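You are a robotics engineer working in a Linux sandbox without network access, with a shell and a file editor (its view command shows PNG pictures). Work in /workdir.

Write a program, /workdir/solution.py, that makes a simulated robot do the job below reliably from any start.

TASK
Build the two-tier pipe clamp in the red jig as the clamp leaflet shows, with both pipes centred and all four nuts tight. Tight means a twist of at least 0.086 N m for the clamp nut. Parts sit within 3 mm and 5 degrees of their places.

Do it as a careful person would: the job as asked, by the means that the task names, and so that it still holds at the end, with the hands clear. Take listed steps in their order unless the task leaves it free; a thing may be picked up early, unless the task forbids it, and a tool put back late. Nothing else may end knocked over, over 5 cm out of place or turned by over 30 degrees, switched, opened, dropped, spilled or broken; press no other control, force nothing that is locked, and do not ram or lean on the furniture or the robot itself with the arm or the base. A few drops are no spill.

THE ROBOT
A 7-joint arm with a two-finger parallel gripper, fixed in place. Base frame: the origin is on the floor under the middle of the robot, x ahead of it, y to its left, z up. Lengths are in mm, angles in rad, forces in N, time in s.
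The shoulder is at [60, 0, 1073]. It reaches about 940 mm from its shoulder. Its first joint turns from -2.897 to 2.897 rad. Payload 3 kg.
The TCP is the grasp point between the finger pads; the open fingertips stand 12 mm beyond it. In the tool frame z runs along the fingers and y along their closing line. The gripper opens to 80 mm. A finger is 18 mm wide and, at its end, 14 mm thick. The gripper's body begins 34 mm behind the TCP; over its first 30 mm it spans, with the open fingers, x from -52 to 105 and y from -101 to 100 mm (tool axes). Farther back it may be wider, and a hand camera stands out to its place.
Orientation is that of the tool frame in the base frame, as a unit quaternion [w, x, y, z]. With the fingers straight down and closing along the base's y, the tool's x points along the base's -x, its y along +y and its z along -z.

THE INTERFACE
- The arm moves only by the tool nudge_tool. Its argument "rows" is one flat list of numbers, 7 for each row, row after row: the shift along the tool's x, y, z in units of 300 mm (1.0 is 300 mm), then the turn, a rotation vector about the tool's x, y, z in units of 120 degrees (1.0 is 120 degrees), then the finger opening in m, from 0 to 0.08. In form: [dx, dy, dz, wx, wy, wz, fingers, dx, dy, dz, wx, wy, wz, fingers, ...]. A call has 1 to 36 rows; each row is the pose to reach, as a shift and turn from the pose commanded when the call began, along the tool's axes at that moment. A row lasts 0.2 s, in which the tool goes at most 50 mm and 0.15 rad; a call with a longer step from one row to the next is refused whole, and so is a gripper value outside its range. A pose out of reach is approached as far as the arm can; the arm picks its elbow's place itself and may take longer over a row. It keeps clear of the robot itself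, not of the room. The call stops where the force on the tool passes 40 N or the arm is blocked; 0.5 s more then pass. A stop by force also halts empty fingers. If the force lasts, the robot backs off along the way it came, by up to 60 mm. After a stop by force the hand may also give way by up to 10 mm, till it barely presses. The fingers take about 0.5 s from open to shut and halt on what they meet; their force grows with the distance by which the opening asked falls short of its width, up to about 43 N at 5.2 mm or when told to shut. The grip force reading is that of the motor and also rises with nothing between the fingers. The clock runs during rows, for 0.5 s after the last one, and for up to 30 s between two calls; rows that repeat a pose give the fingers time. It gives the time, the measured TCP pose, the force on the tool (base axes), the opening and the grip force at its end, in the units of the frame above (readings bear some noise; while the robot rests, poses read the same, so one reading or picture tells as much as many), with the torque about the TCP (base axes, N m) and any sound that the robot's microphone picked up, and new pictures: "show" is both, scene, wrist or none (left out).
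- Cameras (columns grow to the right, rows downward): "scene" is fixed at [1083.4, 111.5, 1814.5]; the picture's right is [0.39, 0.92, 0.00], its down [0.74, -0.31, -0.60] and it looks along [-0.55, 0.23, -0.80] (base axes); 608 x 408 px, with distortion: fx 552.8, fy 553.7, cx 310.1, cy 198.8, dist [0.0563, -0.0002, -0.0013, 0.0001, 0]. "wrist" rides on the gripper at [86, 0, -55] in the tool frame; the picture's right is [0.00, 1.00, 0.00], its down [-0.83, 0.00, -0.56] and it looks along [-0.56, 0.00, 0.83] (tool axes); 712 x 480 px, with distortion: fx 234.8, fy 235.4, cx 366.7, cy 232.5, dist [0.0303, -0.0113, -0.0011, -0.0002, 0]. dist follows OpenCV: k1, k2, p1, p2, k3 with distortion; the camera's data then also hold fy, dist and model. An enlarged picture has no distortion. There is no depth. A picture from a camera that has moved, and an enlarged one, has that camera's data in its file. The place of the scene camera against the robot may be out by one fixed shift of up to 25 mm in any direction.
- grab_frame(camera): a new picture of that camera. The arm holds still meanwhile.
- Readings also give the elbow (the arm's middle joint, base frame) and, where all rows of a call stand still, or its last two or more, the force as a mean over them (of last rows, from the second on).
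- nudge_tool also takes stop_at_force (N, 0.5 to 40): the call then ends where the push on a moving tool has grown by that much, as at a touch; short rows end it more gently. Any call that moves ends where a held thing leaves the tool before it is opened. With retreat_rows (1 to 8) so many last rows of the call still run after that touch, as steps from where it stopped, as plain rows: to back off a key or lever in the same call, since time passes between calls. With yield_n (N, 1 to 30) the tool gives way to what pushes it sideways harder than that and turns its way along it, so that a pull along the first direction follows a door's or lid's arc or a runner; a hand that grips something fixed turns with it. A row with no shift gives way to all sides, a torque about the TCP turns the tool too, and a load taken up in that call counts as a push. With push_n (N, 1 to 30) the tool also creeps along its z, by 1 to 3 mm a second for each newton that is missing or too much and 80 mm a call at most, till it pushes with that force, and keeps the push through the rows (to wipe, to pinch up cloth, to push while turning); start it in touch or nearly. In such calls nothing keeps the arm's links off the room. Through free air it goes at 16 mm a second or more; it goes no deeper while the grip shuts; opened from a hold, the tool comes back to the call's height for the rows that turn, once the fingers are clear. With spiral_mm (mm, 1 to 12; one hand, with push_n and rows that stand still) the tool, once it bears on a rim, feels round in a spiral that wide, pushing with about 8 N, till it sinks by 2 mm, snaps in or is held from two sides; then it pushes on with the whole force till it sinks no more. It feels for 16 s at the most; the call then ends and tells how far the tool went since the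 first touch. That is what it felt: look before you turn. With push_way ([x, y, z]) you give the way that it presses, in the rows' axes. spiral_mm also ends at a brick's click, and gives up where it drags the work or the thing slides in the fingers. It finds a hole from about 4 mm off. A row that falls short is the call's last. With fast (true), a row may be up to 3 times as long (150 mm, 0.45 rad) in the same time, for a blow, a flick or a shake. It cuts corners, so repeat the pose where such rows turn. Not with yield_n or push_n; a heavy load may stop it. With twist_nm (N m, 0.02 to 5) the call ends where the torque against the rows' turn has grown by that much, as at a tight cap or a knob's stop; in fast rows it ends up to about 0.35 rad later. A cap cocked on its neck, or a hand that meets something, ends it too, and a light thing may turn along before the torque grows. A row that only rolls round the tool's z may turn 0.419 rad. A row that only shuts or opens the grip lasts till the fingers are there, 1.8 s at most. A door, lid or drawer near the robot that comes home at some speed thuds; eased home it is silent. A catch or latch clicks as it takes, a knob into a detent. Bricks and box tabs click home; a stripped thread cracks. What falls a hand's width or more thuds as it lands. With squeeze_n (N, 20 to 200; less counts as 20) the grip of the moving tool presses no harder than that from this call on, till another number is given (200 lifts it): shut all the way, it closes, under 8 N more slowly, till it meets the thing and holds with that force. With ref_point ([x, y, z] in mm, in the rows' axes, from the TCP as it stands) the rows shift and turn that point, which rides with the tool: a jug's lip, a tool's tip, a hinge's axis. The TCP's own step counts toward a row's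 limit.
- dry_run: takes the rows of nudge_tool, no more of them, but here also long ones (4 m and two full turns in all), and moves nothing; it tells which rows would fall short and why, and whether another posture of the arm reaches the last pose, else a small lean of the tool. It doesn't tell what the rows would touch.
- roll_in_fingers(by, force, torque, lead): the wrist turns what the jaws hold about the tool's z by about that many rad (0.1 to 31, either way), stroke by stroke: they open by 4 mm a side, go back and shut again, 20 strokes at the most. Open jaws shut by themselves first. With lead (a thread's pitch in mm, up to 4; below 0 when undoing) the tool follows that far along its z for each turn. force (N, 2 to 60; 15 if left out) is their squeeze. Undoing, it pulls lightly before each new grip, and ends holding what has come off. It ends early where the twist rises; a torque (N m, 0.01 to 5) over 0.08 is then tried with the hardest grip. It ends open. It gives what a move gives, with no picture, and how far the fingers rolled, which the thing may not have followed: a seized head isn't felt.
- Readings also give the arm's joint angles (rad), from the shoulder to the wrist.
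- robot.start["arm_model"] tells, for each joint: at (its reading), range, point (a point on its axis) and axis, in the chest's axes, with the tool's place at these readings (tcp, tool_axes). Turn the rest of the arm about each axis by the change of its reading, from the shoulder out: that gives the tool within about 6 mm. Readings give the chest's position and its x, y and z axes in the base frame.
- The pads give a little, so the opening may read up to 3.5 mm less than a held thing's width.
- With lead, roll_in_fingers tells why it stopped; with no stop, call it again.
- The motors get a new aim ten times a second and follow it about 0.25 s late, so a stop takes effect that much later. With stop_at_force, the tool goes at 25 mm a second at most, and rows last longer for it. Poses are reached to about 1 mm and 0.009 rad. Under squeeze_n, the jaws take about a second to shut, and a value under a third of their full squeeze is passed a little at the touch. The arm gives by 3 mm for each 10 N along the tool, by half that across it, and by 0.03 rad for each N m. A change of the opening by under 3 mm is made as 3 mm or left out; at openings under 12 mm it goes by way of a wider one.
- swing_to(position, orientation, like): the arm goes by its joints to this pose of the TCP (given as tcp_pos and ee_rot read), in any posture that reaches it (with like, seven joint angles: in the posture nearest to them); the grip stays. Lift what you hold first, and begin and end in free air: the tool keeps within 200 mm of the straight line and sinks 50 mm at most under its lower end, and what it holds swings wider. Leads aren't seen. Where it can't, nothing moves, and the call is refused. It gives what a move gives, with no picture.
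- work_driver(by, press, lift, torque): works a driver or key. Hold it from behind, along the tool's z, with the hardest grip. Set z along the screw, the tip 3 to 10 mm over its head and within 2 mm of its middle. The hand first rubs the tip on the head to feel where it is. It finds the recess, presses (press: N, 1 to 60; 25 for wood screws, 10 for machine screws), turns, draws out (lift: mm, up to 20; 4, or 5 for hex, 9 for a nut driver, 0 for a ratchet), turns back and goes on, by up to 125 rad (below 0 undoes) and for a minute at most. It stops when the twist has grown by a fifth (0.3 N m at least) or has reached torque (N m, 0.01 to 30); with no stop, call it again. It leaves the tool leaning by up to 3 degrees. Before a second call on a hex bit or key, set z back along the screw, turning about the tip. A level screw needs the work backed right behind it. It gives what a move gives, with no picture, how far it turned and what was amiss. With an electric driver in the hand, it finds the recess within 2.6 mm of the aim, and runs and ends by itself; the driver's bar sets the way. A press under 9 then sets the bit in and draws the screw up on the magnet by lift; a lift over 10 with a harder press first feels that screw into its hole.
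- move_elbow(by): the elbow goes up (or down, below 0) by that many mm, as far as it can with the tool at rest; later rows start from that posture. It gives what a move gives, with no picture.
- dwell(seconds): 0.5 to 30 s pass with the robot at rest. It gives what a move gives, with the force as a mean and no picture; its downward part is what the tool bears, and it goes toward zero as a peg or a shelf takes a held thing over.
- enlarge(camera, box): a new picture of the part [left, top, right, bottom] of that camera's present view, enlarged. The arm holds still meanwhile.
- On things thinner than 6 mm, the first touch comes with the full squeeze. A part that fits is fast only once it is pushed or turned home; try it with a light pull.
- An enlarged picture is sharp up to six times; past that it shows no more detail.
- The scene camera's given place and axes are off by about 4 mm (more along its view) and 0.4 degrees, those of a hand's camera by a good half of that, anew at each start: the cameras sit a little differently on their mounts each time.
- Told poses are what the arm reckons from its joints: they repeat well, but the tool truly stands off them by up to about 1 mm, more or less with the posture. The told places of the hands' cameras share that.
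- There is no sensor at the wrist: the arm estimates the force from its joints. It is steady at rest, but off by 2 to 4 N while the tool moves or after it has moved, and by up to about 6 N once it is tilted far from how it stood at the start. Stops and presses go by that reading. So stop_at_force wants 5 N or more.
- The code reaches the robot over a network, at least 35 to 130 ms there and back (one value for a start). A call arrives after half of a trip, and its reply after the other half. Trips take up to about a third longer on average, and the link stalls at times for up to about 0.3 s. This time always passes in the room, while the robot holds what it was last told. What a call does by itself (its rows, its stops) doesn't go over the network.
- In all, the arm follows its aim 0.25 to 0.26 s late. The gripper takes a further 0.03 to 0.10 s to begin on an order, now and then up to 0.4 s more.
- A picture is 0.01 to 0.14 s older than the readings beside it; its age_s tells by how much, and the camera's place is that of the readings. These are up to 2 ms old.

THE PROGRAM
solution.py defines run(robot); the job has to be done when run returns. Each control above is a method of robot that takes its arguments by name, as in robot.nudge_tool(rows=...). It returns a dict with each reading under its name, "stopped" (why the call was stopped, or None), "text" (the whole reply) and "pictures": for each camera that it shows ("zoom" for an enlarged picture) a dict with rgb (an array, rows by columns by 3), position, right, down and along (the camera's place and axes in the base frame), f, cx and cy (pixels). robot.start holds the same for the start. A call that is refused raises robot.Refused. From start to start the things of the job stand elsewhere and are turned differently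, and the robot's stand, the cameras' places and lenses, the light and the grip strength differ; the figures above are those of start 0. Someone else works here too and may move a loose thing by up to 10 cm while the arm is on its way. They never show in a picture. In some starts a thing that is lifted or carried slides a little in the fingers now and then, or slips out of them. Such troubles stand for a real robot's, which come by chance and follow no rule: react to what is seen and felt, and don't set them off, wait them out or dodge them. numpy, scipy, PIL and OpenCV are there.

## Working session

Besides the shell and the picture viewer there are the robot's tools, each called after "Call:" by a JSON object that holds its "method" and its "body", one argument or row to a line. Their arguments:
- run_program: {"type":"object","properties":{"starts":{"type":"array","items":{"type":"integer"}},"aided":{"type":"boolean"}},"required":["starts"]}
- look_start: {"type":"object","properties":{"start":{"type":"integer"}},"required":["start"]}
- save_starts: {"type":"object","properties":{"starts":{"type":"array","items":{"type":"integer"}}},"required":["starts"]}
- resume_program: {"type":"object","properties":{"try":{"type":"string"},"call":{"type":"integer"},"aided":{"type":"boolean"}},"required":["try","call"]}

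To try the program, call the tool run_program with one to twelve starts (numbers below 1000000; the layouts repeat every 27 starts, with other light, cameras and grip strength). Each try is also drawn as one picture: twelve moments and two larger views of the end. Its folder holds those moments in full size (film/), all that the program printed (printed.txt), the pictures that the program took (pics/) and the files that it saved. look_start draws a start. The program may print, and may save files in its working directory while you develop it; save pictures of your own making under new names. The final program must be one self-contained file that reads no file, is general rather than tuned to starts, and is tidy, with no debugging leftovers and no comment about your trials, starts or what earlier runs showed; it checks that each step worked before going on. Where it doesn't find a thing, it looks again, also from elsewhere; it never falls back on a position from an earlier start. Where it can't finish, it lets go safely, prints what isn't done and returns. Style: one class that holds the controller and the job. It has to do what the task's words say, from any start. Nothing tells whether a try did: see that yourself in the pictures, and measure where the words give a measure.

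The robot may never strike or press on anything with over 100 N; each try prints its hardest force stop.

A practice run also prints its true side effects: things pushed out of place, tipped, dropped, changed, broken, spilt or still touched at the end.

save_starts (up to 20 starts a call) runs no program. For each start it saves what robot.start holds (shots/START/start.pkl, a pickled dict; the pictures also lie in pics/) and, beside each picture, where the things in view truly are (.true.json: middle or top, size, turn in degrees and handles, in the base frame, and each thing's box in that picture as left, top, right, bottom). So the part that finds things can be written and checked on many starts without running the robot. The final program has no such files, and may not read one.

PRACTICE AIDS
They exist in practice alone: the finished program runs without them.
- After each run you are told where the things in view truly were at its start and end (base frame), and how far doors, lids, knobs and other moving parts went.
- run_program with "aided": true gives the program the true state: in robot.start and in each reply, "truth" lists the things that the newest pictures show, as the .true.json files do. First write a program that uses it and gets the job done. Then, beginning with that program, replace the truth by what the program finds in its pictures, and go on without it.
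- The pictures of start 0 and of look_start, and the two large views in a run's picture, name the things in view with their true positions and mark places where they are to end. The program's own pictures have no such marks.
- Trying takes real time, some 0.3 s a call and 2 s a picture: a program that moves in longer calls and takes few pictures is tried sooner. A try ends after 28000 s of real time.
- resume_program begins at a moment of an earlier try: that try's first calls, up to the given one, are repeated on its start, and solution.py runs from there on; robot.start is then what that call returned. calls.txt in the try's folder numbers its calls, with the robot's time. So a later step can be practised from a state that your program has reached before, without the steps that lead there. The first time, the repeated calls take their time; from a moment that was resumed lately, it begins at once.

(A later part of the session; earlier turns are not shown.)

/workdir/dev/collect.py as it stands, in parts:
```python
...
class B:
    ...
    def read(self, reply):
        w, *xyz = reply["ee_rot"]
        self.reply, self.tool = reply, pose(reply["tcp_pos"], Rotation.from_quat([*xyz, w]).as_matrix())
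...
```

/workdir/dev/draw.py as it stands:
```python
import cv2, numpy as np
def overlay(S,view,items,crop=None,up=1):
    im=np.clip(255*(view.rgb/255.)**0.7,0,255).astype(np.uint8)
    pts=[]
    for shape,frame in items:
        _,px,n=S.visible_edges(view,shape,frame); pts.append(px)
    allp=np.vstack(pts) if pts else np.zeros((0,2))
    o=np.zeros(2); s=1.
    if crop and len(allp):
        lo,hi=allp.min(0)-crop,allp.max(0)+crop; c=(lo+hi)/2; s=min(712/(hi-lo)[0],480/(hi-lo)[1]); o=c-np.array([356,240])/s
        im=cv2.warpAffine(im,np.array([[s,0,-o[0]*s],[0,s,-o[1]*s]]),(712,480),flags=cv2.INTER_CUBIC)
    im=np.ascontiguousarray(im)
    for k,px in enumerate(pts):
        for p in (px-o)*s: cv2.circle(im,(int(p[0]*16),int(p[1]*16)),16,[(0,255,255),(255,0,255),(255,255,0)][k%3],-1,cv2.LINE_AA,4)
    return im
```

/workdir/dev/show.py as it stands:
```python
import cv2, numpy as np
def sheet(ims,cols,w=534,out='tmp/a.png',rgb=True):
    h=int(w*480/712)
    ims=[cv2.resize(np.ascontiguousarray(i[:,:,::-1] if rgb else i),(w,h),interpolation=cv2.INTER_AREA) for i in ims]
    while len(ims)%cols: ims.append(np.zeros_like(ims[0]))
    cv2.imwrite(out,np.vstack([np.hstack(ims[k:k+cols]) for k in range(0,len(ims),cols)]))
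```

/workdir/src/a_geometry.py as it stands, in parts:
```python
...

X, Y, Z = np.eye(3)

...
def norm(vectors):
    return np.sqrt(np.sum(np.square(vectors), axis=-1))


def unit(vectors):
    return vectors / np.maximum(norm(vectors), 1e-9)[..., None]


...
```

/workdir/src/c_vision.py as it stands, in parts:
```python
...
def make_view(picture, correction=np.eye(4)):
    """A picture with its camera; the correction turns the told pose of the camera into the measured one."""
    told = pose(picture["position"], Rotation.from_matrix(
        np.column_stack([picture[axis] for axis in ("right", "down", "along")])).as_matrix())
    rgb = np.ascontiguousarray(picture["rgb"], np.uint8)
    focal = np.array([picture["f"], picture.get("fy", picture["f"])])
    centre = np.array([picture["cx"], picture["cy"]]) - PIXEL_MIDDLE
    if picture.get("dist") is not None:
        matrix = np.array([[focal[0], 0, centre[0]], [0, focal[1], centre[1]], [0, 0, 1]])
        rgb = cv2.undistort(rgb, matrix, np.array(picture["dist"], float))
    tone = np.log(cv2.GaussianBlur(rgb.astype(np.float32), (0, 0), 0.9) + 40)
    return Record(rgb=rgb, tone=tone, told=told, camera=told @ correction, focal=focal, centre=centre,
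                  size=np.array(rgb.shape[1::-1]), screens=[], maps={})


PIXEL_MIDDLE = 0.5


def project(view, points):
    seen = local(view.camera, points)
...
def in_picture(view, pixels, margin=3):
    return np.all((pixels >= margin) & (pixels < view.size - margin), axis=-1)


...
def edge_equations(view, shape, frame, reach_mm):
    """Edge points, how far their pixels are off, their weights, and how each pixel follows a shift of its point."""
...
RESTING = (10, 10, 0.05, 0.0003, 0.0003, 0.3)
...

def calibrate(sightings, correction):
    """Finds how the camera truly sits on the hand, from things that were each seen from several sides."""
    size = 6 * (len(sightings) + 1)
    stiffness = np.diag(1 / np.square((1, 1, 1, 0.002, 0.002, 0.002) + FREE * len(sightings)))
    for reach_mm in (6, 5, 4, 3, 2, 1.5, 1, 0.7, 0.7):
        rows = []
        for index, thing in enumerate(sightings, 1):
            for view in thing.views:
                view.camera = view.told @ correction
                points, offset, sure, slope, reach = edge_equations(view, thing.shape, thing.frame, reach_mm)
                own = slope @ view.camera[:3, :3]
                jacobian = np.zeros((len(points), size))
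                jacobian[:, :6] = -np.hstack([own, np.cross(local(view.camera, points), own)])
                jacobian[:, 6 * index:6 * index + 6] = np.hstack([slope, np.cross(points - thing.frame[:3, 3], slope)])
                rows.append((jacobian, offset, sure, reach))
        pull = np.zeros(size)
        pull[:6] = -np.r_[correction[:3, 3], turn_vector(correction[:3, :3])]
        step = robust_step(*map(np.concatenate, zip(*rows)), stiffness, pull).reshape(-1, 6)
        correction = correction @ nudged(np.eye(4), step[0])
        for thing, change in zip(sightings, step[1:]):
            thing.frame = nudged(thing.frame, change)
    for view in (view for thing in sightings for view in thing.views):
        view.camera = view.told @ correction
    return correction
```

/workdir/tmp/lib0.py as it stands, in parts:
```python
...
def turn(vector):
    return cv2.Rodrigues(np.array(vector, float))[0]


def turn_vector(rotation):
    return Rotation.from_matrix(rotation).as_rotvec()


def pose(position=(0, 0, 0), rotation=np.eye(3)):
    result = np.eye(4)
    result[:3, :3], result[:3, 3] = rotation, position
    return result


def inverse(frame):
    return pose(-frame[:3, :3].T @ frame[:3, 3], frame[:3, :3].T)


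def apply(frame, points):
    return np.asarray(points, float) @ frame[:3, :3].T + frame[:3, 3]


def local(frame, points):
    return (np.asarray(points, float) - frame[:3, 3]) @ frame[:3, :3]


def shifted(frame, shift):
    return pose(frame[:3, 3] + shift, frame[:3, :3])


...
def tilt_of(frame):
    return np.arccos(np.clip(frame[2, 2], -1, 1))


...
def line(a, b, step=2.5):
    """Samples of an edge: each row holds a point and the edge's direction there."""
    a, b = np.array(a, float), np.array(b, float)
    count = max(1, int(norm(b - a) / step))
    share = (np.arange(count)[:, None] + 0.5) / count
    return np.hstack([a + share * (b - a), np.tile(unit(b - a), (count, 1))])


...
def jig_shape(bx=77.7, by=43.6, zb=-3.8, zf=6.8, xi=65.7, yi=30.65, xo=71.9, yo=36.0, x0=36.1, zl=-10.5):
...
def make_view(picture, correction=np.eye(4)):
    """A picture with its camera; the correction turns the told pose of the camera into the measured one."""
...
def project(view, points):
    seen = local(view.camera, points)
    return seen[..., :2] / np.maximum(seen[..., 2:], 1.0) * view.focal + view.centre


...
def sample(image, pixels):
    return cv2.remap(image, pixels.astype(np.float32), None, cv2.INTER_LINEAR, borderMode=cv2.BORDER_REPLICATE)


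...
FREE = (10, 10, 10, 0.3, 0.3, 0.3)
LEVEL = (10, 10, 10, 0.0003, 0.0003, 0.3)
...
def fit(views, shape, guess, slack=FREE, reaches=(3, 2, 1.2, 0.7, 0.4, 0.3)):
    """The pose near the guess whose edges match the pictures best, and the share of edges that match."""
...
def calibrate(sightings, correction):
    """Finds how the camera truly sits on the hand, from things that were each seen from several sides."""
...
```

View /workdir/tmp/a.png

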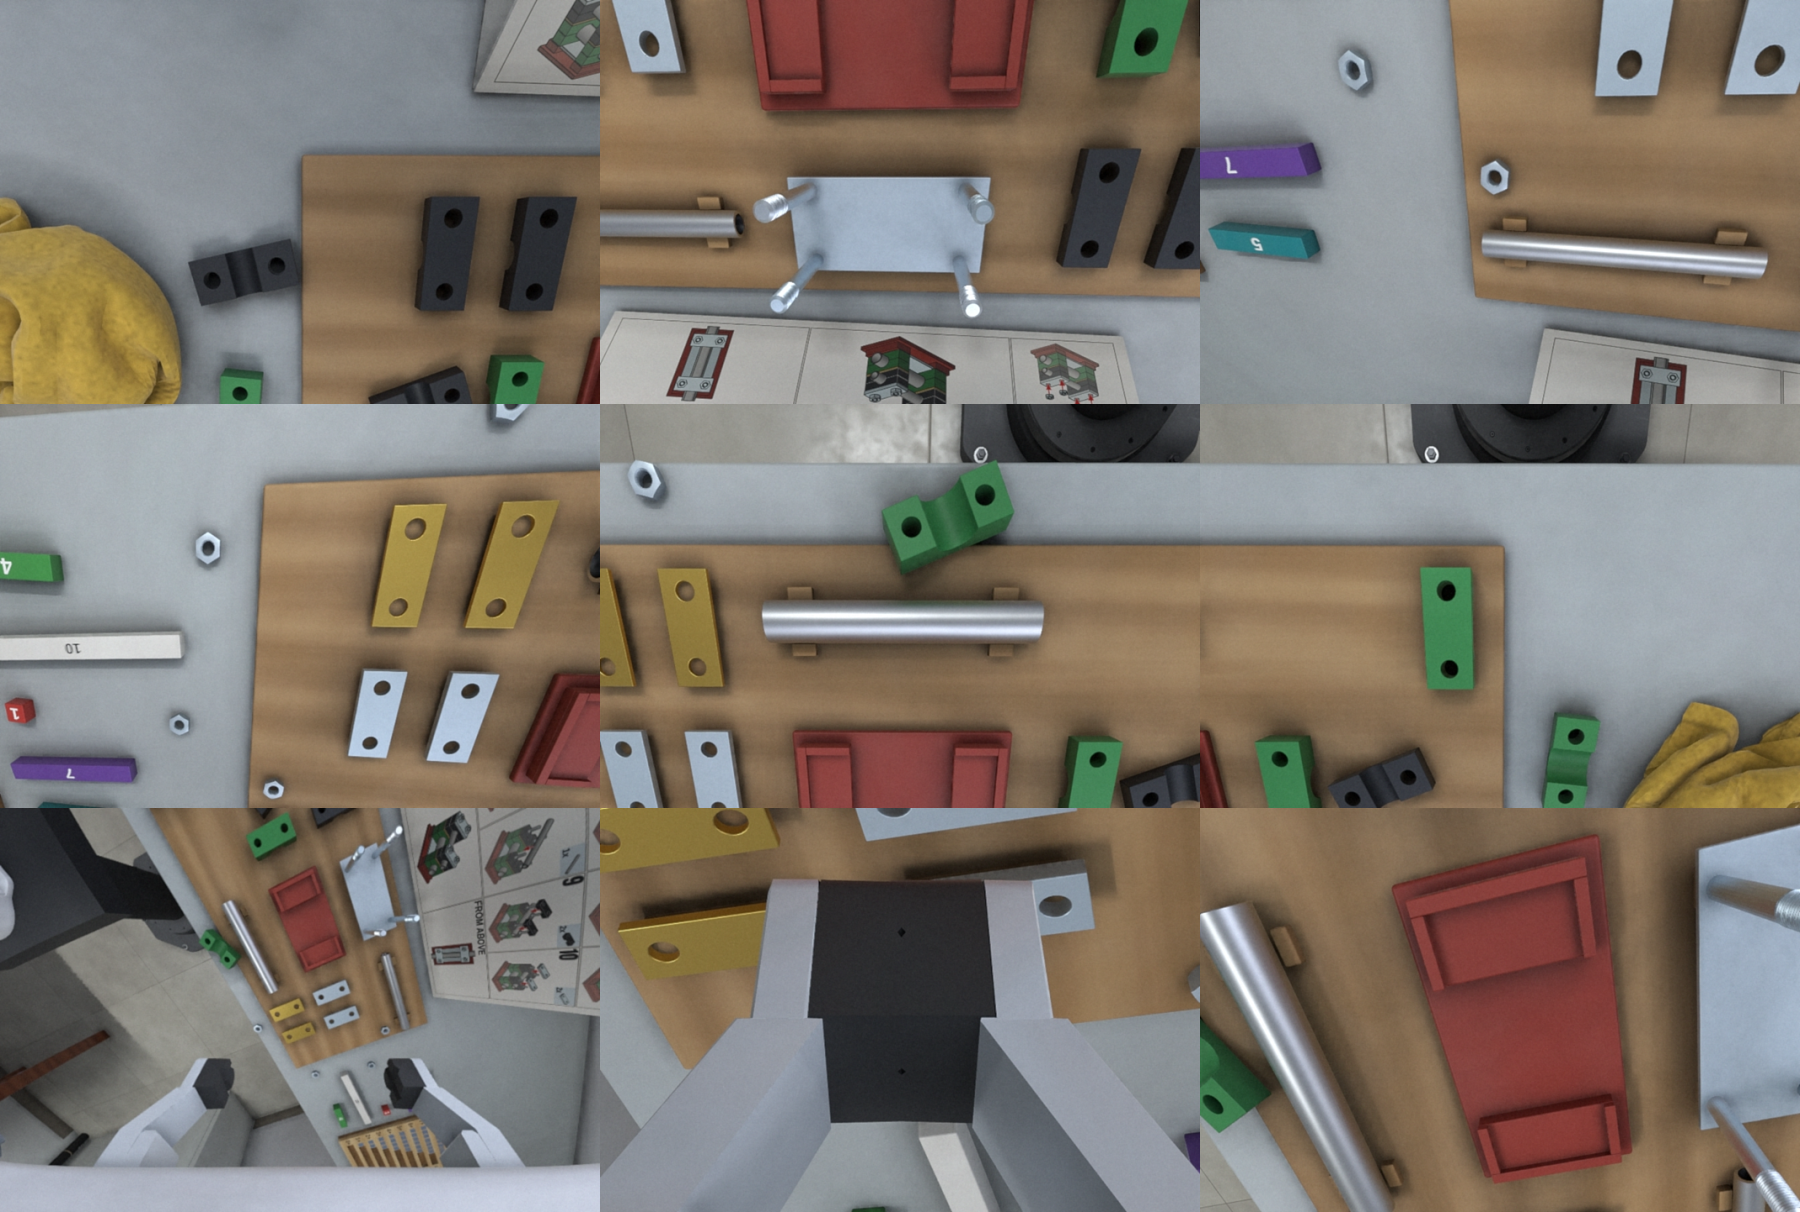

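```bash
cd /workdir && cat > tmp/t.py <<'E'
import sys,pickle,time; sys.path.insert(0,'dev'); sys.path.insert(0,'tmp')
import numpy as np, lib0 as S, cv2
from lib0 import *
np.set_printoptions(precision=2,suppress=True,linewidth=200)
JIG=jig_shape(); out={}
for n in range(27):
    d=pickle.load(open(f'data/{n}.pkl','rb')); t=d['things'][0]
    true=pose(t['centre'],turn(Z*np.radians(t['yaw'])))
    views=[make_view(p) for p in d['cal']]
    t0=time.time()
    g,q=fit(views[:1],JIG,shifted(true,(3,-2,2)),FREE,(8,6,4,3,2,1))
    th=Record(views=views,shape=JIG,frame=g); C=calibrate([th],np.eye(4))
    f,q=fit(views,JIG,th.frame)
    v=make_view(d['finger'],C)
    # pad edges on a row
    tool=d['finger']['tool']; ys=np.arange(-11,11,0.02); P=apply(tool,np.c_[np.full_like(ys,8.5),ys,np.full_like(ys,3)])
    pr=sample(v.tone,project(v,P)[None]).mean(-1)[0]; gr=np.gradient(ndimage.gaussian_filter1d(pr,3))
    a,b=ys[gr.argmin()],ys[gr.argmax()]
    print(n,np.array(t['centre']),f[:3,3]-true[:3,3],round(tilt_of(f),4),round(q,2),C[:3,3],turn_vector(C[:3,:3])*1000,'pad y %.2f w %.2f'%((a+b)/2,b-a),d['mount'][:3,3],round(time.time()-t0,1))
E
python3 tmp/t.py
```

```text
0 [347. 474. 760.] [-0.72  0.42  1.13] 0.005 0.78 [-3.13  1.24  0.47] [ 3.06 -4.92 -1.82] pad y 0.42 w 16.76 [ 84.6    0.07 -53.8 ] 0.2
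1 [574.  37. 760.] [ 0.37 -0.45 -3.04] 0.0038 0.83 [-0.06 -1.4  -0.86] [0.37 0.83 0.56] pad y 0.18 w 16.72 [ 84.6   -0.03 -53.8 ] 0.2
2 [376. 487. 760.] [ 0.84  0.66 -0.73] 0.003 0.81 [ 0.57 -1.35 -0.95] [-0.09 -1.26 -0.91] pad y 0.02 w 16.72 [ 84.5   -0.07 -53.6 ] 0.2
3 [250. 650. 760.] [-0.52  0.4   6.06] 0.0027 0.79 [-0.33  1.93  1.09] [ 1.36 -4.09 -2.5 ] pad y -0.03 w 16.74 [ 84.7   0.1 -53.9] 0.2
4 [203. 595. 760.] [-0.2  -1.89 -0.02] 0.005 0.82 [-1.56 -0.55 -0.11] [-3.32 -2.95 -1.37] pad y 0.36 w 16.72 [ 84.83  -0.15 -53.89] 0.2
5 [237. 441. 760.] [0.56 0.55 1.58] 0.0025 0.79 [ 2.13 -0.02  0.15] [-0.24 -1.15 -1.82] pad y 0.36 w 16.64 [ 84.7  -0.1 -53.9] 0.2
6 [450. 528. 760.] [-0.1  -0.56  2.42] 0.0034 0.83 [ 0.62 -1.26 -0.83] [-0.45  0.04 -0.24] pad y -0.34 w 16.64 [ 84.7  -0.2 -53.7] 0.2
7 [201. 488. 760.] [ 0.04 -0.88 -0.78] 0.0051 0.81 [ 1.94 -1.02 -0.93] [-0.81 -1.02 -1.44] pad y 0.40 w 16.64 [ 84.8   -0.31 -53.7 ] 0.2
8 [238. 542. 760.] [ 2.63 -0.39  1.57] 0.036 0.46 [ 0.08 -1.33 -0.9 ] [3.86 0.6  0.28] pad y -0.98 w 15.88 [ 84.7   -0.19 -53.8 ] 0.2
9 [185. 471. 760.] [ 3.06 -0.54 -1.21] 0.0436 0.43 [1.68 0.7  0.5 ] [3.28 1.51 0.33] pad y -0.91 w 15.70 [ 84.7   -0.07 -53.7 ] 0.2
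10 [331. 527. 760.] [ 0.89 -0.76 -4.53] 0.0016 0.8 [ 0.6  -1.83 -1.08] [0.7  0.72 0.15] pad y -0.11 w 16.62 [ 84.79  -0.03 -53.57] 0.2
11 [384. 426. 760.] [-0.49 -0.21  0.89] 0.0028 0.82 [-0.9   1.29  0.95] [-2.46  1.37  1.22] pad y -0.02 w 16.68 [ 84.6  -0.1 -53.8] 0.2
12 [243. 614. 760.] [-0.24 -0.37 -4.66] 0.0018 0.77 [ 0.28 -2.07 -1.72] [-3.38  0.2   0.07] pad y 0.34 w 16.76 [ 84.6   0.  -53.8] 0.2
13 [416. 558. 760.] [ 0.23 -0.89 -0.2 ] 0.0129 0.66 [-0.89 -0.41 -0.36] [-2.28 -0.73 -0.09] pad y 0.80 w 16.96 [ 84.5  -0.1 -53.9] 0.2
14 [306. 437. 760.] [0.03 1.06 5.34] 0.0008 0.77 [ 0.5   0.93 -0.03] [-0.23 -1.72 -1.12] pad y 0.26 w 16.84 [ 84.6   -0.37 -53.5 ] 0.2
15 [303. 559. 760.] [-0.56  0.72 -1.35] 0.008 0.78 [-0.57 -0.49 -0.12] [0.54 1.77 1.71] pad y -0.64 w 16.60 [ 84.61  -0.22 -53.53] 0.2
16 [276. 478. 760.] [-0.24  0.48  5.47] 0.0008 0.8 [-0.13  0.82  0.84] [ 2.65 -1.87 -1.25] pad y 0.34 w 16.84 [ 84.5  -0.1 -53.7] 0.2
17 [385. 492. 760.] [ 4.33 -4.6   3.02] 0.0031 0.57 [0.77 0.98 0.69] [-2.07 -0.32 -0.57] pad y 0.23 w 16.78 [ 84.4  -0.4 -53.6] 0.2
18 [376. 610. 760.] [-0.    0.19  0.33] 0.0011 0.79 [-1.37 -0.66 -0.11] [ 2.39 -1.24 -0.54] pad y 0.56 w 16.68 [ 84.5   0.1 -53.6] 0.2
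19 [156. 531. 760.] [-0.72  0.03  0.15] 0.0028 0.83 [ 1.39 -1.19 -0.63] [ 0.69 -1.35 -1.44] pad y -0.24 w 16.72 [ 84.5  -0.2 -53.8] 0.2
20 [441. 425. 760.] [-0.17  0.54  0.23] 0.0035 0.79 [-1.14 -1.86 -1.3 ] [0.24 4.   2.98] pad y -0.21 w 16.66 [ 84.5  -0.2 -53.7] 0.2
21 [266. 494. 760.] [-0.18 -0.16  1.75] 0.0026 0.82 [-0.79 -1.24 -1.19] [ 0.3  -0.28 -0.12] pad y -0.64 w 16.76 [ 84.6   -0.37 -53.7 ] 0.2
22 [286. 575. 760.] [-0.31  0.52  2.06] 0.0015 0.82 [-1.17 -0.48 -0.27] [3.38 0.12 0.57] pad y 0.52 w 16.64 [ 84.81  -0.37 -53.33] 0.2
23 [418. 408. 760.] [-0.07  0.51 -2.44] 0.0051 0.83 [ 0.82 -2.78 -2.01] [1.91 1.59 0.71] pad y 0.50 w 16.64 [ 84.5  -0.3 -53.4] 0.2
24 [250. 474. 760.] [-0.15 -0.1  -0.59] 0.005 0.77 [-0.05 -1.51 -0.64] [-1.33 -0.9  -0.36] pad y 0.57 w 16.62 [ 84.5  -0.2 -53.5] 0.2
25 [263. 610. 760.] [-0.56 -0.63  4.  ] 0.002 0.79 [-1.82  1.97  1.04] [-3.07 -1.64 -0.3 ] pad y -0.16 w 16.76 [ 84.4  -0.2 -53.5] 0.2
26 [188. 566. 760.] [ 5.87  0.2  -2.96] 0.0064 0.54 [-0.38  0.3   0.1 ] [-0.88 -2.1  -1.26] pad y 0.54 w 16.68 [ 84.4  -0.2 -53.7] 0.2
```

```bash
cd /workdir && cat > tmp/t.py <<'E'
import sys,pickle,time; sys.path.insert(0,'dev'); sys.path.insert(0,'tmp')
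import numpy as np, lib0 as S, cv2
from lib0 import *
np.set_printoptions(precision=2,suppress=True,linewidth=200)
JIG=jig_shape(); out={}; acc=[]
ys=np.arange(-20,20.01,0.05); zs=np.arange(16,-24.01,-0.05); YY,ZZ=np.meshgrid(ys,zs)
for n in range(27):
    d=pickle.load(open(f'data/{n}.pkl','rb')); t=d['things'][0]
    true=pose(t['centre'],turn(Z*np.radians(t['yaw'])))
    views=[make_view(p) for p in d['cal']]
    best=None
    for dz in (-5,-2.5,0,2.5,5):
        th=Record(views=views,shape=JIG,frame=shifted(true,(0,0,dz))); C=calibrate([th],np.eye(4)); f,q=fit(views,JIG,th.frame)
        if best is None or q>best[0]: best=(q,C,f)
    q,C,f=best; tool=d['finger']['tool']; v=make_view(d['finger'],C); v.camera=shifted(v.camera,(0,0,760-f[2,3]))
    out[n]=inverse(v.told)@v.camera
    P=apply(tool,np.stack([np.full_like(YY,9),YY,ZZ],-1)); im=sample(v.rgb,project(v,P)); acc.append(im)
    print(n,round(q,2),local(tool,v.camera[:3,3]),end=' | ')
pickle.dump(out,open('tmp/cal.pkl','wb'))
ims=[cv2.resize(a,None,fx=.6,fy=.6) for a in acc[:5]]+[cv2.resize(np.mean(acc,0).astype(np.uint8),None,fx=.6,fy=.6)]
im=np.vstack([np.hstack(ims[:3]),np.hstack(ims[3:])]); cv2.imwrite('tmp/a.png',(255*(im[:,:,::-1]/255.)**.6).astype(np.uint8))
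res=[]
for a in acc:
    g=np.log(a.mean(-1)+20.)
    def ez(y0,y1,z0,z1):
        p=g[:,(ys>y0)&(ys<y1)].mean(1); gr=np.abs(np.gradient(ndimage.gaussian_filter1d(p,2))); m=(zs>z0)&(zs<z1); return zs[m][gr[m].argmax()]
    def ey(z0,z1,y0,y1):
        p=g[(zs>z0)&(zs<z1)].mean(0); gr=np.abs(np.gradient(ndimage.gaussian_filter1d(p,2))); m=(ys>y0)&(ys<y1); return ys[m][gr[m].argmax()]
    res.append([ez(-5,5,8,15),ez(-5,5,-22,-12),ez(9.5,11.5,-7,-1),ey(7,9,6,10),ey(7,9,-10,-6),ey(-2,0,6,10),ey(-2,0,-10,-6),ey(-14,-11,6,10),ey(-14,-11,-10,-6),ey(0,6,11,15),ey(0,6,-15,-11)])
res=np.array(res); print(); print(np.median(res,0)); print(res.std(0)); print((res[:,0]-res[:,1]).round(2))
E
python3 tmp/t.py
```

```text
0 0.78 [ 83.64  -3.12 -52.83] | 1 0.83 [ 86.    -0.23 -56.71] | 2 0.82 [ 86.13   0.74 -54.51] | 3 0.79 [ 82.19  -0.51 -47.72] | 4 0.82 [ 85.08  -1.63 -53.46] | 5 0.8 [ 84.24   2.06 -52.29] | 6 0.83 [ 86.05   0.39 -51.3 ] | 7 0.81 [ 86.05   1.97 -54.64] | 8 0.8 [ 90.41   0.98 -54.3 ] | 9 0.8 [ 88.63   2.87 -57.44] | 10 0.8 [ 86.58   0.34 -58.18] | 11 0.82 [ 82.89  -1.29 -52.69] | 12 0.77 [ 87.5    0.04 -58.55] | 13 0.85 [ 84.34  -1.34 -52.78] | 14 0.77 [ 83.8    0.12 -48.95] | 15 0.78 [ 85.22  -0.87 -54.87] | 16 0.8 [ 83.09  -0.03 -48.1 ] | 17 0.8 [ 82.89   0.48 -51.12] | 18 0.79 [ 85.37  -1.52 -52.9 ] | 19 0.83 [ 85.82   0.89 -53.57] | 20 0.79 [ 86.58  -1.37 -53.42] | 21 0.82 [ 86.35  -0.76 -52.23] | 22 0.82 [ 84.92  -1.13 -51.41] | 23 0.83 [ 88.11   0.77 -56.36] | 24 0.77 [ 86.44  -0.04 -54.07] | 25 0.79 [ 82.47  -2.21 -49.87] | 26 0.8 [ 83.94  -0.77 -56.79] | 
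[  9.65 -14.35  -5.75   8.6   -8.1    8.6   -8.     6.15  -6.05  13.4  -12.95]
[1.08 0.6  0.42 0.33 0.33 0.35 0.35 1.2  1.17 0.35 0.36]
[24.25 24.45 24.2  23.4  24.   23.7  23.45 24.05 23.75 24.25 24.5  23.9  24.9  24.   23.65 24.25 23.35 23.8  24.2  23.95 23.9  23.85 23.7  24.2  23.95 23.55 30.2 ]
```

View /workdir/tmp/a.png

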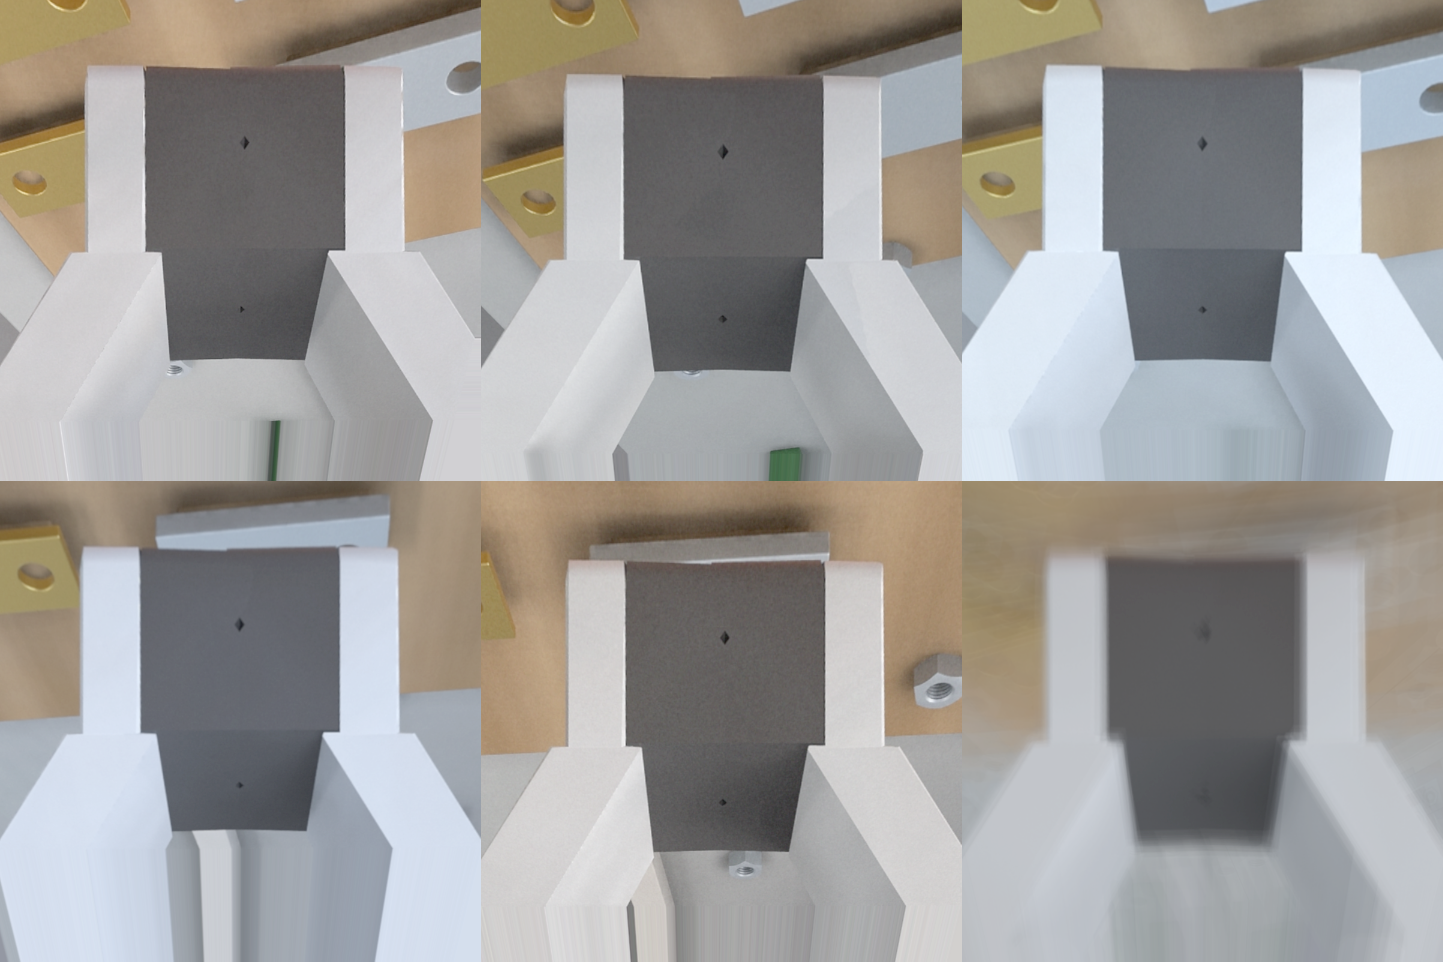

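```bash
cd /workdir && cat > dev/fingercal.py <<'E'
import sys,pickle,time; sys.path.insert(0,'dev'); sys.path.insert(0,'tmp')
import numpy as np, lib0 as S, cv2
from lib0 import *
from draw import overlay
from show import sheet
np.set_printoptions(precision=2,suppress=True,linewidth=200)
def fingers(gap,yp=8.4,yo=13.25,z1=10.0,zt=-5.4,yc=6.95,xb=-8.5):
    g=gap/2; e=[]
    for s in (1,-1):
        e+=[line((8.5,s*(g+y),-4.5),(8.5,s*(g+y),9.5),.7) for y in (yp,yo)]
        e+=[line((8.5,s*(g+1),z1),(8.5,s*(g+13),z1),.7),line((xb,s*(g+.5),zt),(xb,s*(g+6.5),zt),.4),line((8,s*(g+yc),zt),(-8,s*(g+yc),zt),1)]
    return Record(edges=np.vstack(e),rods=[],distance=lambda p:np.ones(p.shape[:-1]))
cal=pickle.load(open('tmp/cal.pkl','rb')); JIG=jig_shape(); R=[]; ims=[]
for n in range(27):
    d=pickle.load(open(f'data/{n}.pkl','rb')); tool=d['finger']['tool']; v=make_view(d['finger'])
    sl=(5,5,5,.004,.004,.004)
    F,q=max((fit([v],fingers(0),tool@pose((0,a,b)),sl) for a in (-3,0,3) for b in (-4,0,4)),key=lambda r:r[1])
    C=inverse(v.told)@tool@inverse(F)@v.told
    w=make_view(d['first']); t2=w.told@inverse(d['mount'])
    F2,q2=fit([w],fingers(80),t2@inverse(tool)@F,sl); C2=inverse(w.told)@t2@inverse(F2)@w.told
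    t=d['things'][0]; true=pose(t['centre'],turn(Z*np.radians(t['yaw'])))
    js=[fit([make_view(p,C)],JIG,true,LEVEL)[0][:3,3]-true[:3,3] for p in d['cal']]
    m=d['mount']; a=(m@C)[:3,3]
    R.append([q,q2,*(a-(m@cal[n])[:3,3]),*((inverse(t2)@F2)[:3,3]-(inverse(tool)@F)[:3,3]),*np.mean(js,0),*np.std(js,0)])
    if n<3: ims+=[overlay(S,v,[(fingers(0),F)]),overlay(S,w,[(fingers(80),F2)],20)]
R=np.array(R); print(R[:10]); print(np.median(R,0)); print(R.std(0)); print(R.min(0)); print(R.max(0)); sheet(ims[:4],2,712)
E
python3 dev/fingercal.py
```

```text
[[ 0.87  0.82 -0.58 -0.65 -0.07  1.26  0.1  -1.25 -0.82  0.58  0.27  0.96  0.95  0.14]
 [ 0.91  0.87 -0.24 -0.08  0.15  1.44  0.02 -1.37  0.49 -0.39 -0.14  0.4   0.33  0.13]
 [ 0.87  0.81 -0.48 -0.02 -0.36  1.29 -0.01 -0.88  0.84  0.77  0.29  0.36  0.45  0.17]
 [ 0.87  0.8  -0.55 -0.12 -0.3   1.58  0.34 -1.15 -0.68  0.56  0.36  0.83  0.91  0.11]
 [ 0.89  0.77 -0.35 -0.62  0.06  2.03 -0.16 -1.81 -0.19 -1.89 -0.7   0.59  0.34  0.12]
 [ 0.9   0.85 -0.04 -0.26  0.3   1.66  0.18 -0.92  0.58  0.62 -0.33  0.21  0.07  0.23]
 [ 0.89  0.74  0.15  0.31 -0.04  1.93  0.05 -1.02 -0.06 -0.54 -0.21  0.39  0.15  0.3 ]
 [ 0.89  0.87  0.04 -0.47 -0.12  1.94 -0.2  -1.15  0.06 -0.86 -0.07  0.37  0.29  0.07]
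 [ 0.89  0.87  0.09 -0.16 -0.88  1.94  0.01 -1.37  0.57  0.56  0.49  0.59  0.31  0.17]
 [ 0.86  0.84 -0.12 -0.17  0.1   1.83  0.22 -1.05  0.61 -0.01 -0.57  0.62  0.54  0.1 ]]
[ 0.89  0.83 -0.24 -0.2  -0.07  1.46  0.08 -1.05 -0.06 -0.01 -0.08  0.39  0.34  0.17]
[0.02 0.05 0.33 0.4  0.3  0.32 0.2  0.28 0.48 0.68 0.33 0.22 0.23 0.1 ]
[ 0.82  0.69 -0.93 -0.75 -0.88  1.05 -0.44 -1.81 -0.82 -1.89 -0.7   0.12  0.07  0.05]
[ 0.92  0.92  0.55  0.82  0.42  2.41  0.46 -0.44  0.98  1.24  0.64  0.96  0.95  0.49]
```

View /workdir/tmp/a.png

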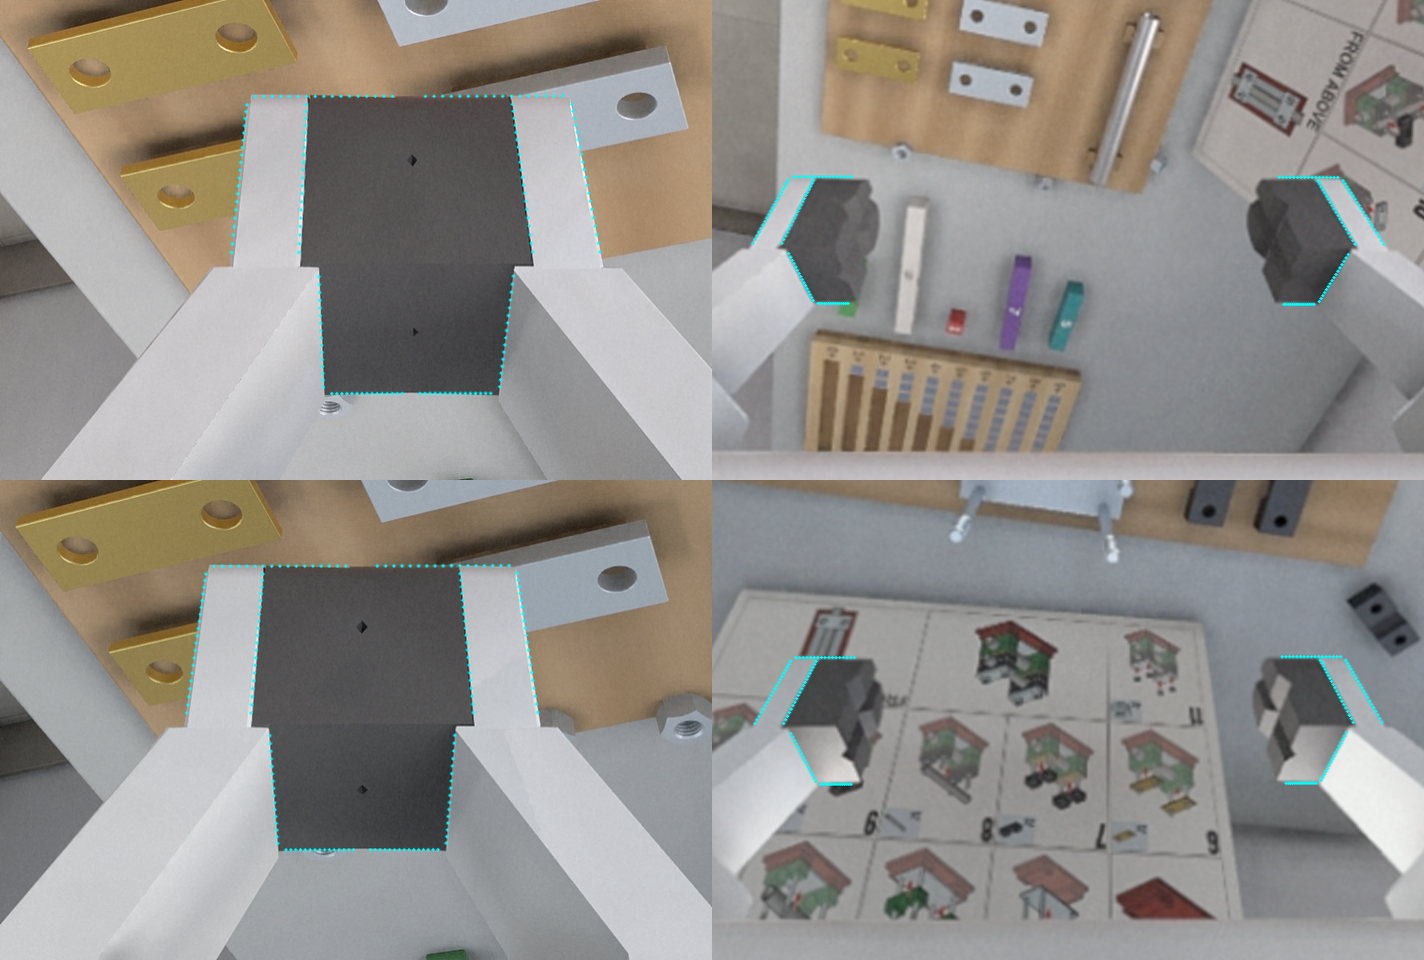

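```bash
cd /workdir && python3 - <<'E'
src=open('dev/fingercal.py').read().split("cal=pickle")[0]
exec(src)
cal=pickle.load(open('tmp/cal.pkl','rb')); JIG=jig_shape()
for gap in (81.6,82.0):
  R=[]
  for n in range(27):
    d=pickle.load(open(f'data/{n}.pkl','rb')); sl=(5,5,5,.004,.004,.004); m=d['mount']
    ws=[make_view(p) for p in [d['first']]+d['wides']]
    for w in ws: w.camera=m
    F,q=max((fit(ws,fingers(gap),pose((0,a,b)),sl) for a in (-3,0,3) for b in (-4,0,4)),key=lambda r:r[1])
    C=inverse(m)@inverse(F)@m
    t=d['things'][0]; true=pose(t['centre'],turn(Z*np.radians(t['yaw'])))
    js=[fit([make_view(p,C)],JIG,true,LEVEL)[0][:3,3]-true[:3,3] for p in d['cal']]
    R.append([q,*((m@C)[:3,3]-(m@cal[n])[:3,3]),*np.mean(js,0),*np.std(js,0),*turn_vector(F[:3,:3])*1000])
  R=np.array(R); print(np.median(R,0)); print(R.std(0)); print(R.min(0)); print(R.max(0))
E
```

```text
[ 0.85 -0.46 -0.26  0.47 -0.12  0.06 -0.27  0.71  0.66  0.21 -0.23  2.49  0.05]
[0.07 0.79 0.55 0.42 0.5  0.63 0.56 0.31 0.21 0.1  3.24 1.56 2.26]
[ 0.54 -4.38 -1.99 -0.17 -1.3  -1.74 -2.07  0.21  0.28  0.09 -6.67 -1.09 -8.5 ]
[ 0.92 -0.02  0.94  1.85  0.95  1.04  0.52  1.53  0.98  0.51  7.18  4.57  3.05]
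[ 0.86 -0.19 -0.24  0.22 -0.11  0.05 -0.11  0.39  0.44  0.2  -0.25  1.31 -0.11]
[0.07 0.78 0.56 0.43 0.44 0.62 0.52 0.45 0.23 0.14 3.17 1.62 2.25]
[ 0.54 -4.07 -1.96 -0.43 -0.84 -1.79 -1.54  0.11  0.04  0.08 -6.48 -2.49 -8.47]
[0.92 0.27 0.98 1.66 0.96 0.99 0.69 2.52 1.14 0.73 6.76 4.03 2.87]
```

```bash
cd /workdir
cat > src/b_shapes.py <<'E'
# ---------------------------------------------------------------- shapes of the parts, each about its middle

def box_distance(points, middle, half):
    excess = np.abs(points - middle) - half
    return norm(np.maximum(excess, 0)) + np.minimum(excess.max(axis=-1), 0)


def rod_distance(points, middle, radius, half, axis=2):
    offset = points - middle
    side, end = norm(np.delete(offset, axis, axis=-1)) - radius, np.abs(offset[..., axis]) - half
    return np.hypot(np.maximum(side, 0), np.maximum(end, 0)) + np.minimum(np.maximum(side, end), 0)


def quarter(points):
    return np.concatenate([np.abs(points[..., :2]), points[..., 2:]], axis=-1)


def line(a, b, step=2.5):
    """Samples of an edge: each row holds a point and the edge's direction there."""
    a, b = np.array(a, float), np.array(b, float)
    count = max(1, int(norm(b - a) / step))
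    share = (np.arange(count)[:, None] + 0.5) / count
    return np.hstack([a + share * (b - a), np.tile(unit(b - a), (count, 1))])


def arc(middle, radius, u=X, v=Y, span=2 * np.pi, count=24):
    angle = (np.arange(count)[:, None] + 0.5) / count * span
    return np.hstack([middle + radius * (np.cos(angle) * u + np.sin(angle) * v), np.cos(angle) * v - np.sin(angle) * u])


def mirrored(edges):
    """Edges given for one quarter of a part, completed to the whole."""
    return np.vstack([edge * np.tile([x, y, 1], 2) for edge in edges for x, y in product((1, -1), repeat=2)])


def make_shape(name, colour, half, edges, distance, **more):
    """half: half sizes; distance: signed distance from the surface; rods: round lengths, seen by their outline;
    face: height of the edges that show best from above; period: the turn about z after which it looks the same;
    sided: whether it has an upper side; grips: rows of point, closing line, width and cost."""
    shape = dict(rods=[], face=half[2], period=np.pi, sided=True, grips=[])
    return Record(name=name, colour=colour, half=np.array(half, float), edges=edges, distance=distance,
                  **{**shape, **more})


def bar_shape(name, colour, height, groove=0.0):
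    """A half shell with its groove upward, or a flat plate."""
    top = height / 2
    edges = [line((14.85, 34.85, -top), (14.85, 34.85, top))]
    for z, start in ((top - 0.15, groove), (0.15 - top, 0)):
        edges += [line((0, 34.85, z), (15, 34.85, z)), line((14.85, start, z), (14.85, 35, z), 2.4),
                  arc((0, STUD_Y, z), 5.65, Y, X, np.pi, 12)]
    if groove:
        edges += [line((0, groove, top), (15, groove, top)), arc((15, 0, top), groove, Y, -Z, np.pi / 2, 7)]

    def distance(points):
        block = box_distance(points, 0, (15, 35, top))
        return np.maximum(block, groove - np.hypot(points[..., 1], points[..., 2] - top)) if groove else block

    grips = [(X * x, Y, 70, abs(x) / 10) for x in (0, 6, -6)]
    grips += [(Y * y - Z * groove / 3 * (y == 0), X, 30, 2 + abs(y) / 20) for y in (0, 14, -14, 24, -24)]
    return make_shape(name, colour, (15, 35, top), mirrored(edges), distance, sided=groove > 0, grips=grips)


def nut_shape():
    edges = [arc(Z * side * z, radius) for side in (1, -1) for z, radius in ((4, 5.26), (3.3, 4.57))]
    flat = np.vstack([line((8.5, 4.9, -3.3), (8.5, 4.9, 3.3), 1.5)]
                     + [line(*((8.5, 4.9 * y, side * (4 - 0.7 * y * y)) for y in ends), 1.1)
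                        for side in (1, -1) for ends in ((-1, -1 / 3), (-1 / 3, 1 / 3), (1 / 3, 1))])
    sixths = [turn(Z * k * np.pi / 3) for k in range(6)]
    edges += [np.hstack([flat[:, :3] @ sixth.T, flat[:, 3:] @ sixth.T]) for sixth in sixths]
    normals = np.array([sixth @ X for sixth in sixths[:3]])

    def distance(points):
        outside = np.maximum(np.abs(points @ normals.T).max(axis=-1) - 8.5, np.abs(points[..., 2]) - 4)
        return np.maximum(outside, np.clip(np.abs(points[..., 2]) + 1.26, 4.57, 5.26) - norm(points[..., :2]))

    grips = [(0 * X, sixth @ across, width, cost)
             for sixth in sixths[:3] for across, width, cost in ((X, 17, 0), (Y, 19, 3))]
    return make_shape("nut", "steel", (8.5, 9.8, 4), np.vstack(edges), distance,
                      period=np.pi / 3, sided=False, grips=grips)


def stud_plate_shape():
    edges = [line(start, (65, 30, z), 4) for z in (-48, -43.4) for start in ((0, 30, z), (65, 0, z))]
    edges += [arc((STUD_X, STUD_Y, 48), 3.4), arc((STUD_X, STUD_Y, 46.4), 4.9)]
    rods = [((x, y, 27), (x, y, 45), 4.8) for x, y in STUDS]

    def distance(points):
        return np.minimum(box_distance(points, Z * -45.7, (65, 30, 2.3)),
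                          rod_distance(quarter(points), (STUD_X, STUD_Y, -0.8), 5, 47.2))

    return make_shape("stud plate", "steel", (65, 30, 48), mirrored(edges), distance, rods=rods, face=-43.4,
                      grips=[(X * x - Z * 45.7, Y, 60, 0) for x in (10, -10)])


def pipe_shape(name, radius):
    """A pipe along x."""
    edges = [arc(X * end, r, Y, Z, count=30) for end in (85, -85) for r in (radius, radius - 2.1)]
    grips = [(X * x, turn(X * roll) @ Y, 2 * radius, abs(x) / 20 + abs(roll))
             for x in (12, -12, 35, -35) for roll in (0, 0.3, -0.3, 0.6, -0.6)]
    return make_shape(name, "steel", (85, radius, radius), np.vstack(edges),
                      lambda points: rod_distance(points, 0, radius, 85, 0),
                      rods=[((-84, 0, 0), (84, 0, 0), radius)], face=0, sided=False, grips=grips)


def jig_shape():
    edges = [line(*ends, 3) for z in (-10.5, -3.8) for ends in (((0, 43.6, z), (76, 43.6, z)),
                                                                ((77.7, 0, z), (77.7, 42, z)))]
    for x, y, z in ((65.7, 30.65, 6.8), (65.7, 30.65, 11), (71.9, 36, 11)):
        edges += [line((37, y, z), (x - 0.7, y, z)), line((x, 0, z), (x, y, z))]
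    edges += [line((36.1, 0, 6.8), (36.1, 30, 6.8)), line((36.1, 31, 11), (36.1, 36, 11))]

    def distance(points):
        ends = np.maximum(box_distance(quarter(points), X * 54, (17.9, 36, 11)),
                          -box_distance(points, Z * 16.8, (65.7, 30.65, 10)))
        return np.minimum(ends, box_distance(points, Z * -7.15, (77.7, 43.6, 3.35)))

    return make_shape("jig", "red", (78, 44, 11), mirrored(edges), distance)


def block_shape(name, half):
    edges = [line(np.multiply(half, start), half, 6) for start in ((0, 1, 1), (1, 0, 1))]
    return make_shape(name, "wood", half, mirrored(edges), lambda points: box_distance(points, 0, half))


STUD_X, STUD_Y = 50.0, 22.5
STUDS = [(STUD_X, STUD_Y), (-STUD_X, -STUD_Y), (STUD_X, -STUD_Y), (-STUD_X, STUD_Y)]
BOARD = block_shape("board", (293, 155, 4.5))
JIG, STUD_PLATE, NUT = jig_shape(), stud_plate_shape(), nut_shape()
GREEN, BLACK = bar_shape("green half shell", "green", 20, 12.9), bar_shape("black half shell", "black", 16, 9.45)
SPACER, COVER = bar_shape("gold spacer plate", "gold", 4), bar_shape("silver cover plate", "steel", 7)
THICK_PIPE, THIN_PIPE = PIPES = pipe_shape("thick pipe", 12.5), pipe_shape("thin pipe", 9)


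E
sed -i 's/^X, Y, Z = np.eye(3)$/X, Y, Z = np.eye(3)\nCORNERS = np.array(list(product((1, -1), repeat=3)))/' src/a_geometry.py
python3 - <<'E'
s=open('src/c_vision.py').read()
s=s[:s.index('def calibrate(')]
s=s.replace(' - PIXEL_MIDDLE',' - 0.5').replace('PIXEL_MIDDLE = 0.5\n\n\n','').replace(', maps={})',')')
open('src/c_vision.py','w').write(s)
E
cat > dev/common.py <<'E'
import sys,pickle,time,glob,os; sys.path.insert(0,'/workdir/dev'); sys.path.insert(0,'/workdir/tmp')
os.environ['OMP_NUM_THREADS']=os.environ['OPENBLAS_NUM_THREADS']='1'
src=''.join(open(f).read() for f in sorted(glob.glob('/workdir/src/*.py')))
if not os.path.exists('/workdir/tmp/lib.py') or open('/workdir/tmp/lib.py').read()!=src: open('/workdir/tmp/lib.py','w').write(src)
import numpy as np, lib as S, cv2
from lib import *
from draw import overlay
from show import sheet
cv2.setNumThreads(1)
np.set_printoptions(precision=2,suppress=True,linewidth=200)
def load(n):
    d=pickle.load(open(f'/workdir/data/{n}.pkl','rb')); d['C']=pickle.load(open('/workdir/data/cal.pkl','rb'))[n]
    d['start']=pickle.load(open(f'/workdir/shots/{n}/start.pkl','rb')); return d
E
cp tmp/cal.pkl data/cal.pkl
cat > tmp/t.py <<'E'
import sys; sys.path.insert(0,'dev')
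from common import *
ims=[]
gx,gy=np.meshgrid(np.arange(-480,480,2.),np.arange(280,-280,-2.))
for n in range(27):
    d=load(n); vs=[make_view(p,d['C']) for p in d['tiles']]; B=d['board']
    f,q=fit(vs,BOARD,shifted(B,-4.5*Z),RESTING,(8,5,3,2,1.5))
    pts,off,sure,slope,_=map(np.concatenate,zip(*(edge_equations(v,BOARD,f,4) for v in vs)))
    L=local(f,pts+slope*[1,1,0]*(off/np.sum(slope[:,:2]**2,1))[:,None]); a=np.abs(local(f,pts))
    print(n,local(B,f[:3,3])[:2],round(q,2),np.median(np.abs(L[a[:,0]>292.9,0])).round(1),np.median(np.abs(L[a[:,1]>154.9,1])).round(1),end=' | ')
    P=apply(B,np.stack([gx,gy,0*gx-9],-1)); im=np.zeros(gx.shape+(3,),np.uint8); best=np.zeros(gx.shape)
    for v in vs:
        px=project(v,P); w=in_picture(v,px,1)*unit(v.camera[:3,3]-P)[...,2]; m=w>best; im[m]=sample(v.rgb,px)[m]; best=np.maximum(best,w)
    cv2.putText(im,str(n),(5,20),0,.7,(255,255,0),2); ims.append(im)
ims.append(ims[0]*0)
cv2.imwrite('tmp/a.png',np.vstack([np.hstack(ims[k:k+4]) for k in range(0,28,4)])[:,:,::-1])
E
python3 tmp/t.py
```

```text
0 [ 1.61 -3.44] 0.49 292.6 155.2 | 1 [ 2.19 -4.12] 0.54 292.6 155.0 | 2 [ 0.86 -3.31] 0.43 290.4 155.0 | 3 [ 1.75 -4.41] 0.46 292.8 155.0 | 4 [1.34 1.69] 0.52 292.1 155.0 | 5 [ 0.78 -1.64] 0.28 291.8 155.0 | 6 [-0.6   1.82] 0.33 292.3 155.2 | 7 [-0.9  4.1] 0.46 292.3 154.7 | 8 [ 1.69 -0.55] 0.29 291.2 155.6 | 9 [-0.24  3.69] 0.5 292.4 154.9 | 10 [0.47 0.55] 0.24 291.4 155.3 | 11 [-0.72 -4.37] 0.48 292.1 155.0 | 12 [ 1.35 -0.21] 0.23 291.8 156.0 | 13 [0.49 1.39] 0.32 291.6 155.3 | 14 [ 0.83 -3.56] 0.53 292.4 155.0 | 15 [ 1.71 -3.77] 0.5 292.7 155.0 | 16 [ 2.94 -3.93] 0.48 292.8 155.0 | 17 [ 2.45 -3.73] 0.51 292.8 155.0 | 18 [ 2.04 -4.12] 0.47 292.6 155.0 | 19 [1.72 4.23] 0.59 293.0 154.9 | 20 [ 2.68 -4.36] 0.48 290.5 155.0 | 21 [ 0.34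 -0.03] 0.32 291.9 154.9 | 22 [0.04 0.58] 0.29 290.7 155.7 | 23 [1.74 0.02] 0.31 292.0 155.0 | 24 [-1.36  0.53] 0.29 291.8 155.4 | 25 [-2.35 -0.29] 0.33 291.9 155.4 | 26 [-0.07 -0.58] 0.3 291.8 155.7 | 
```

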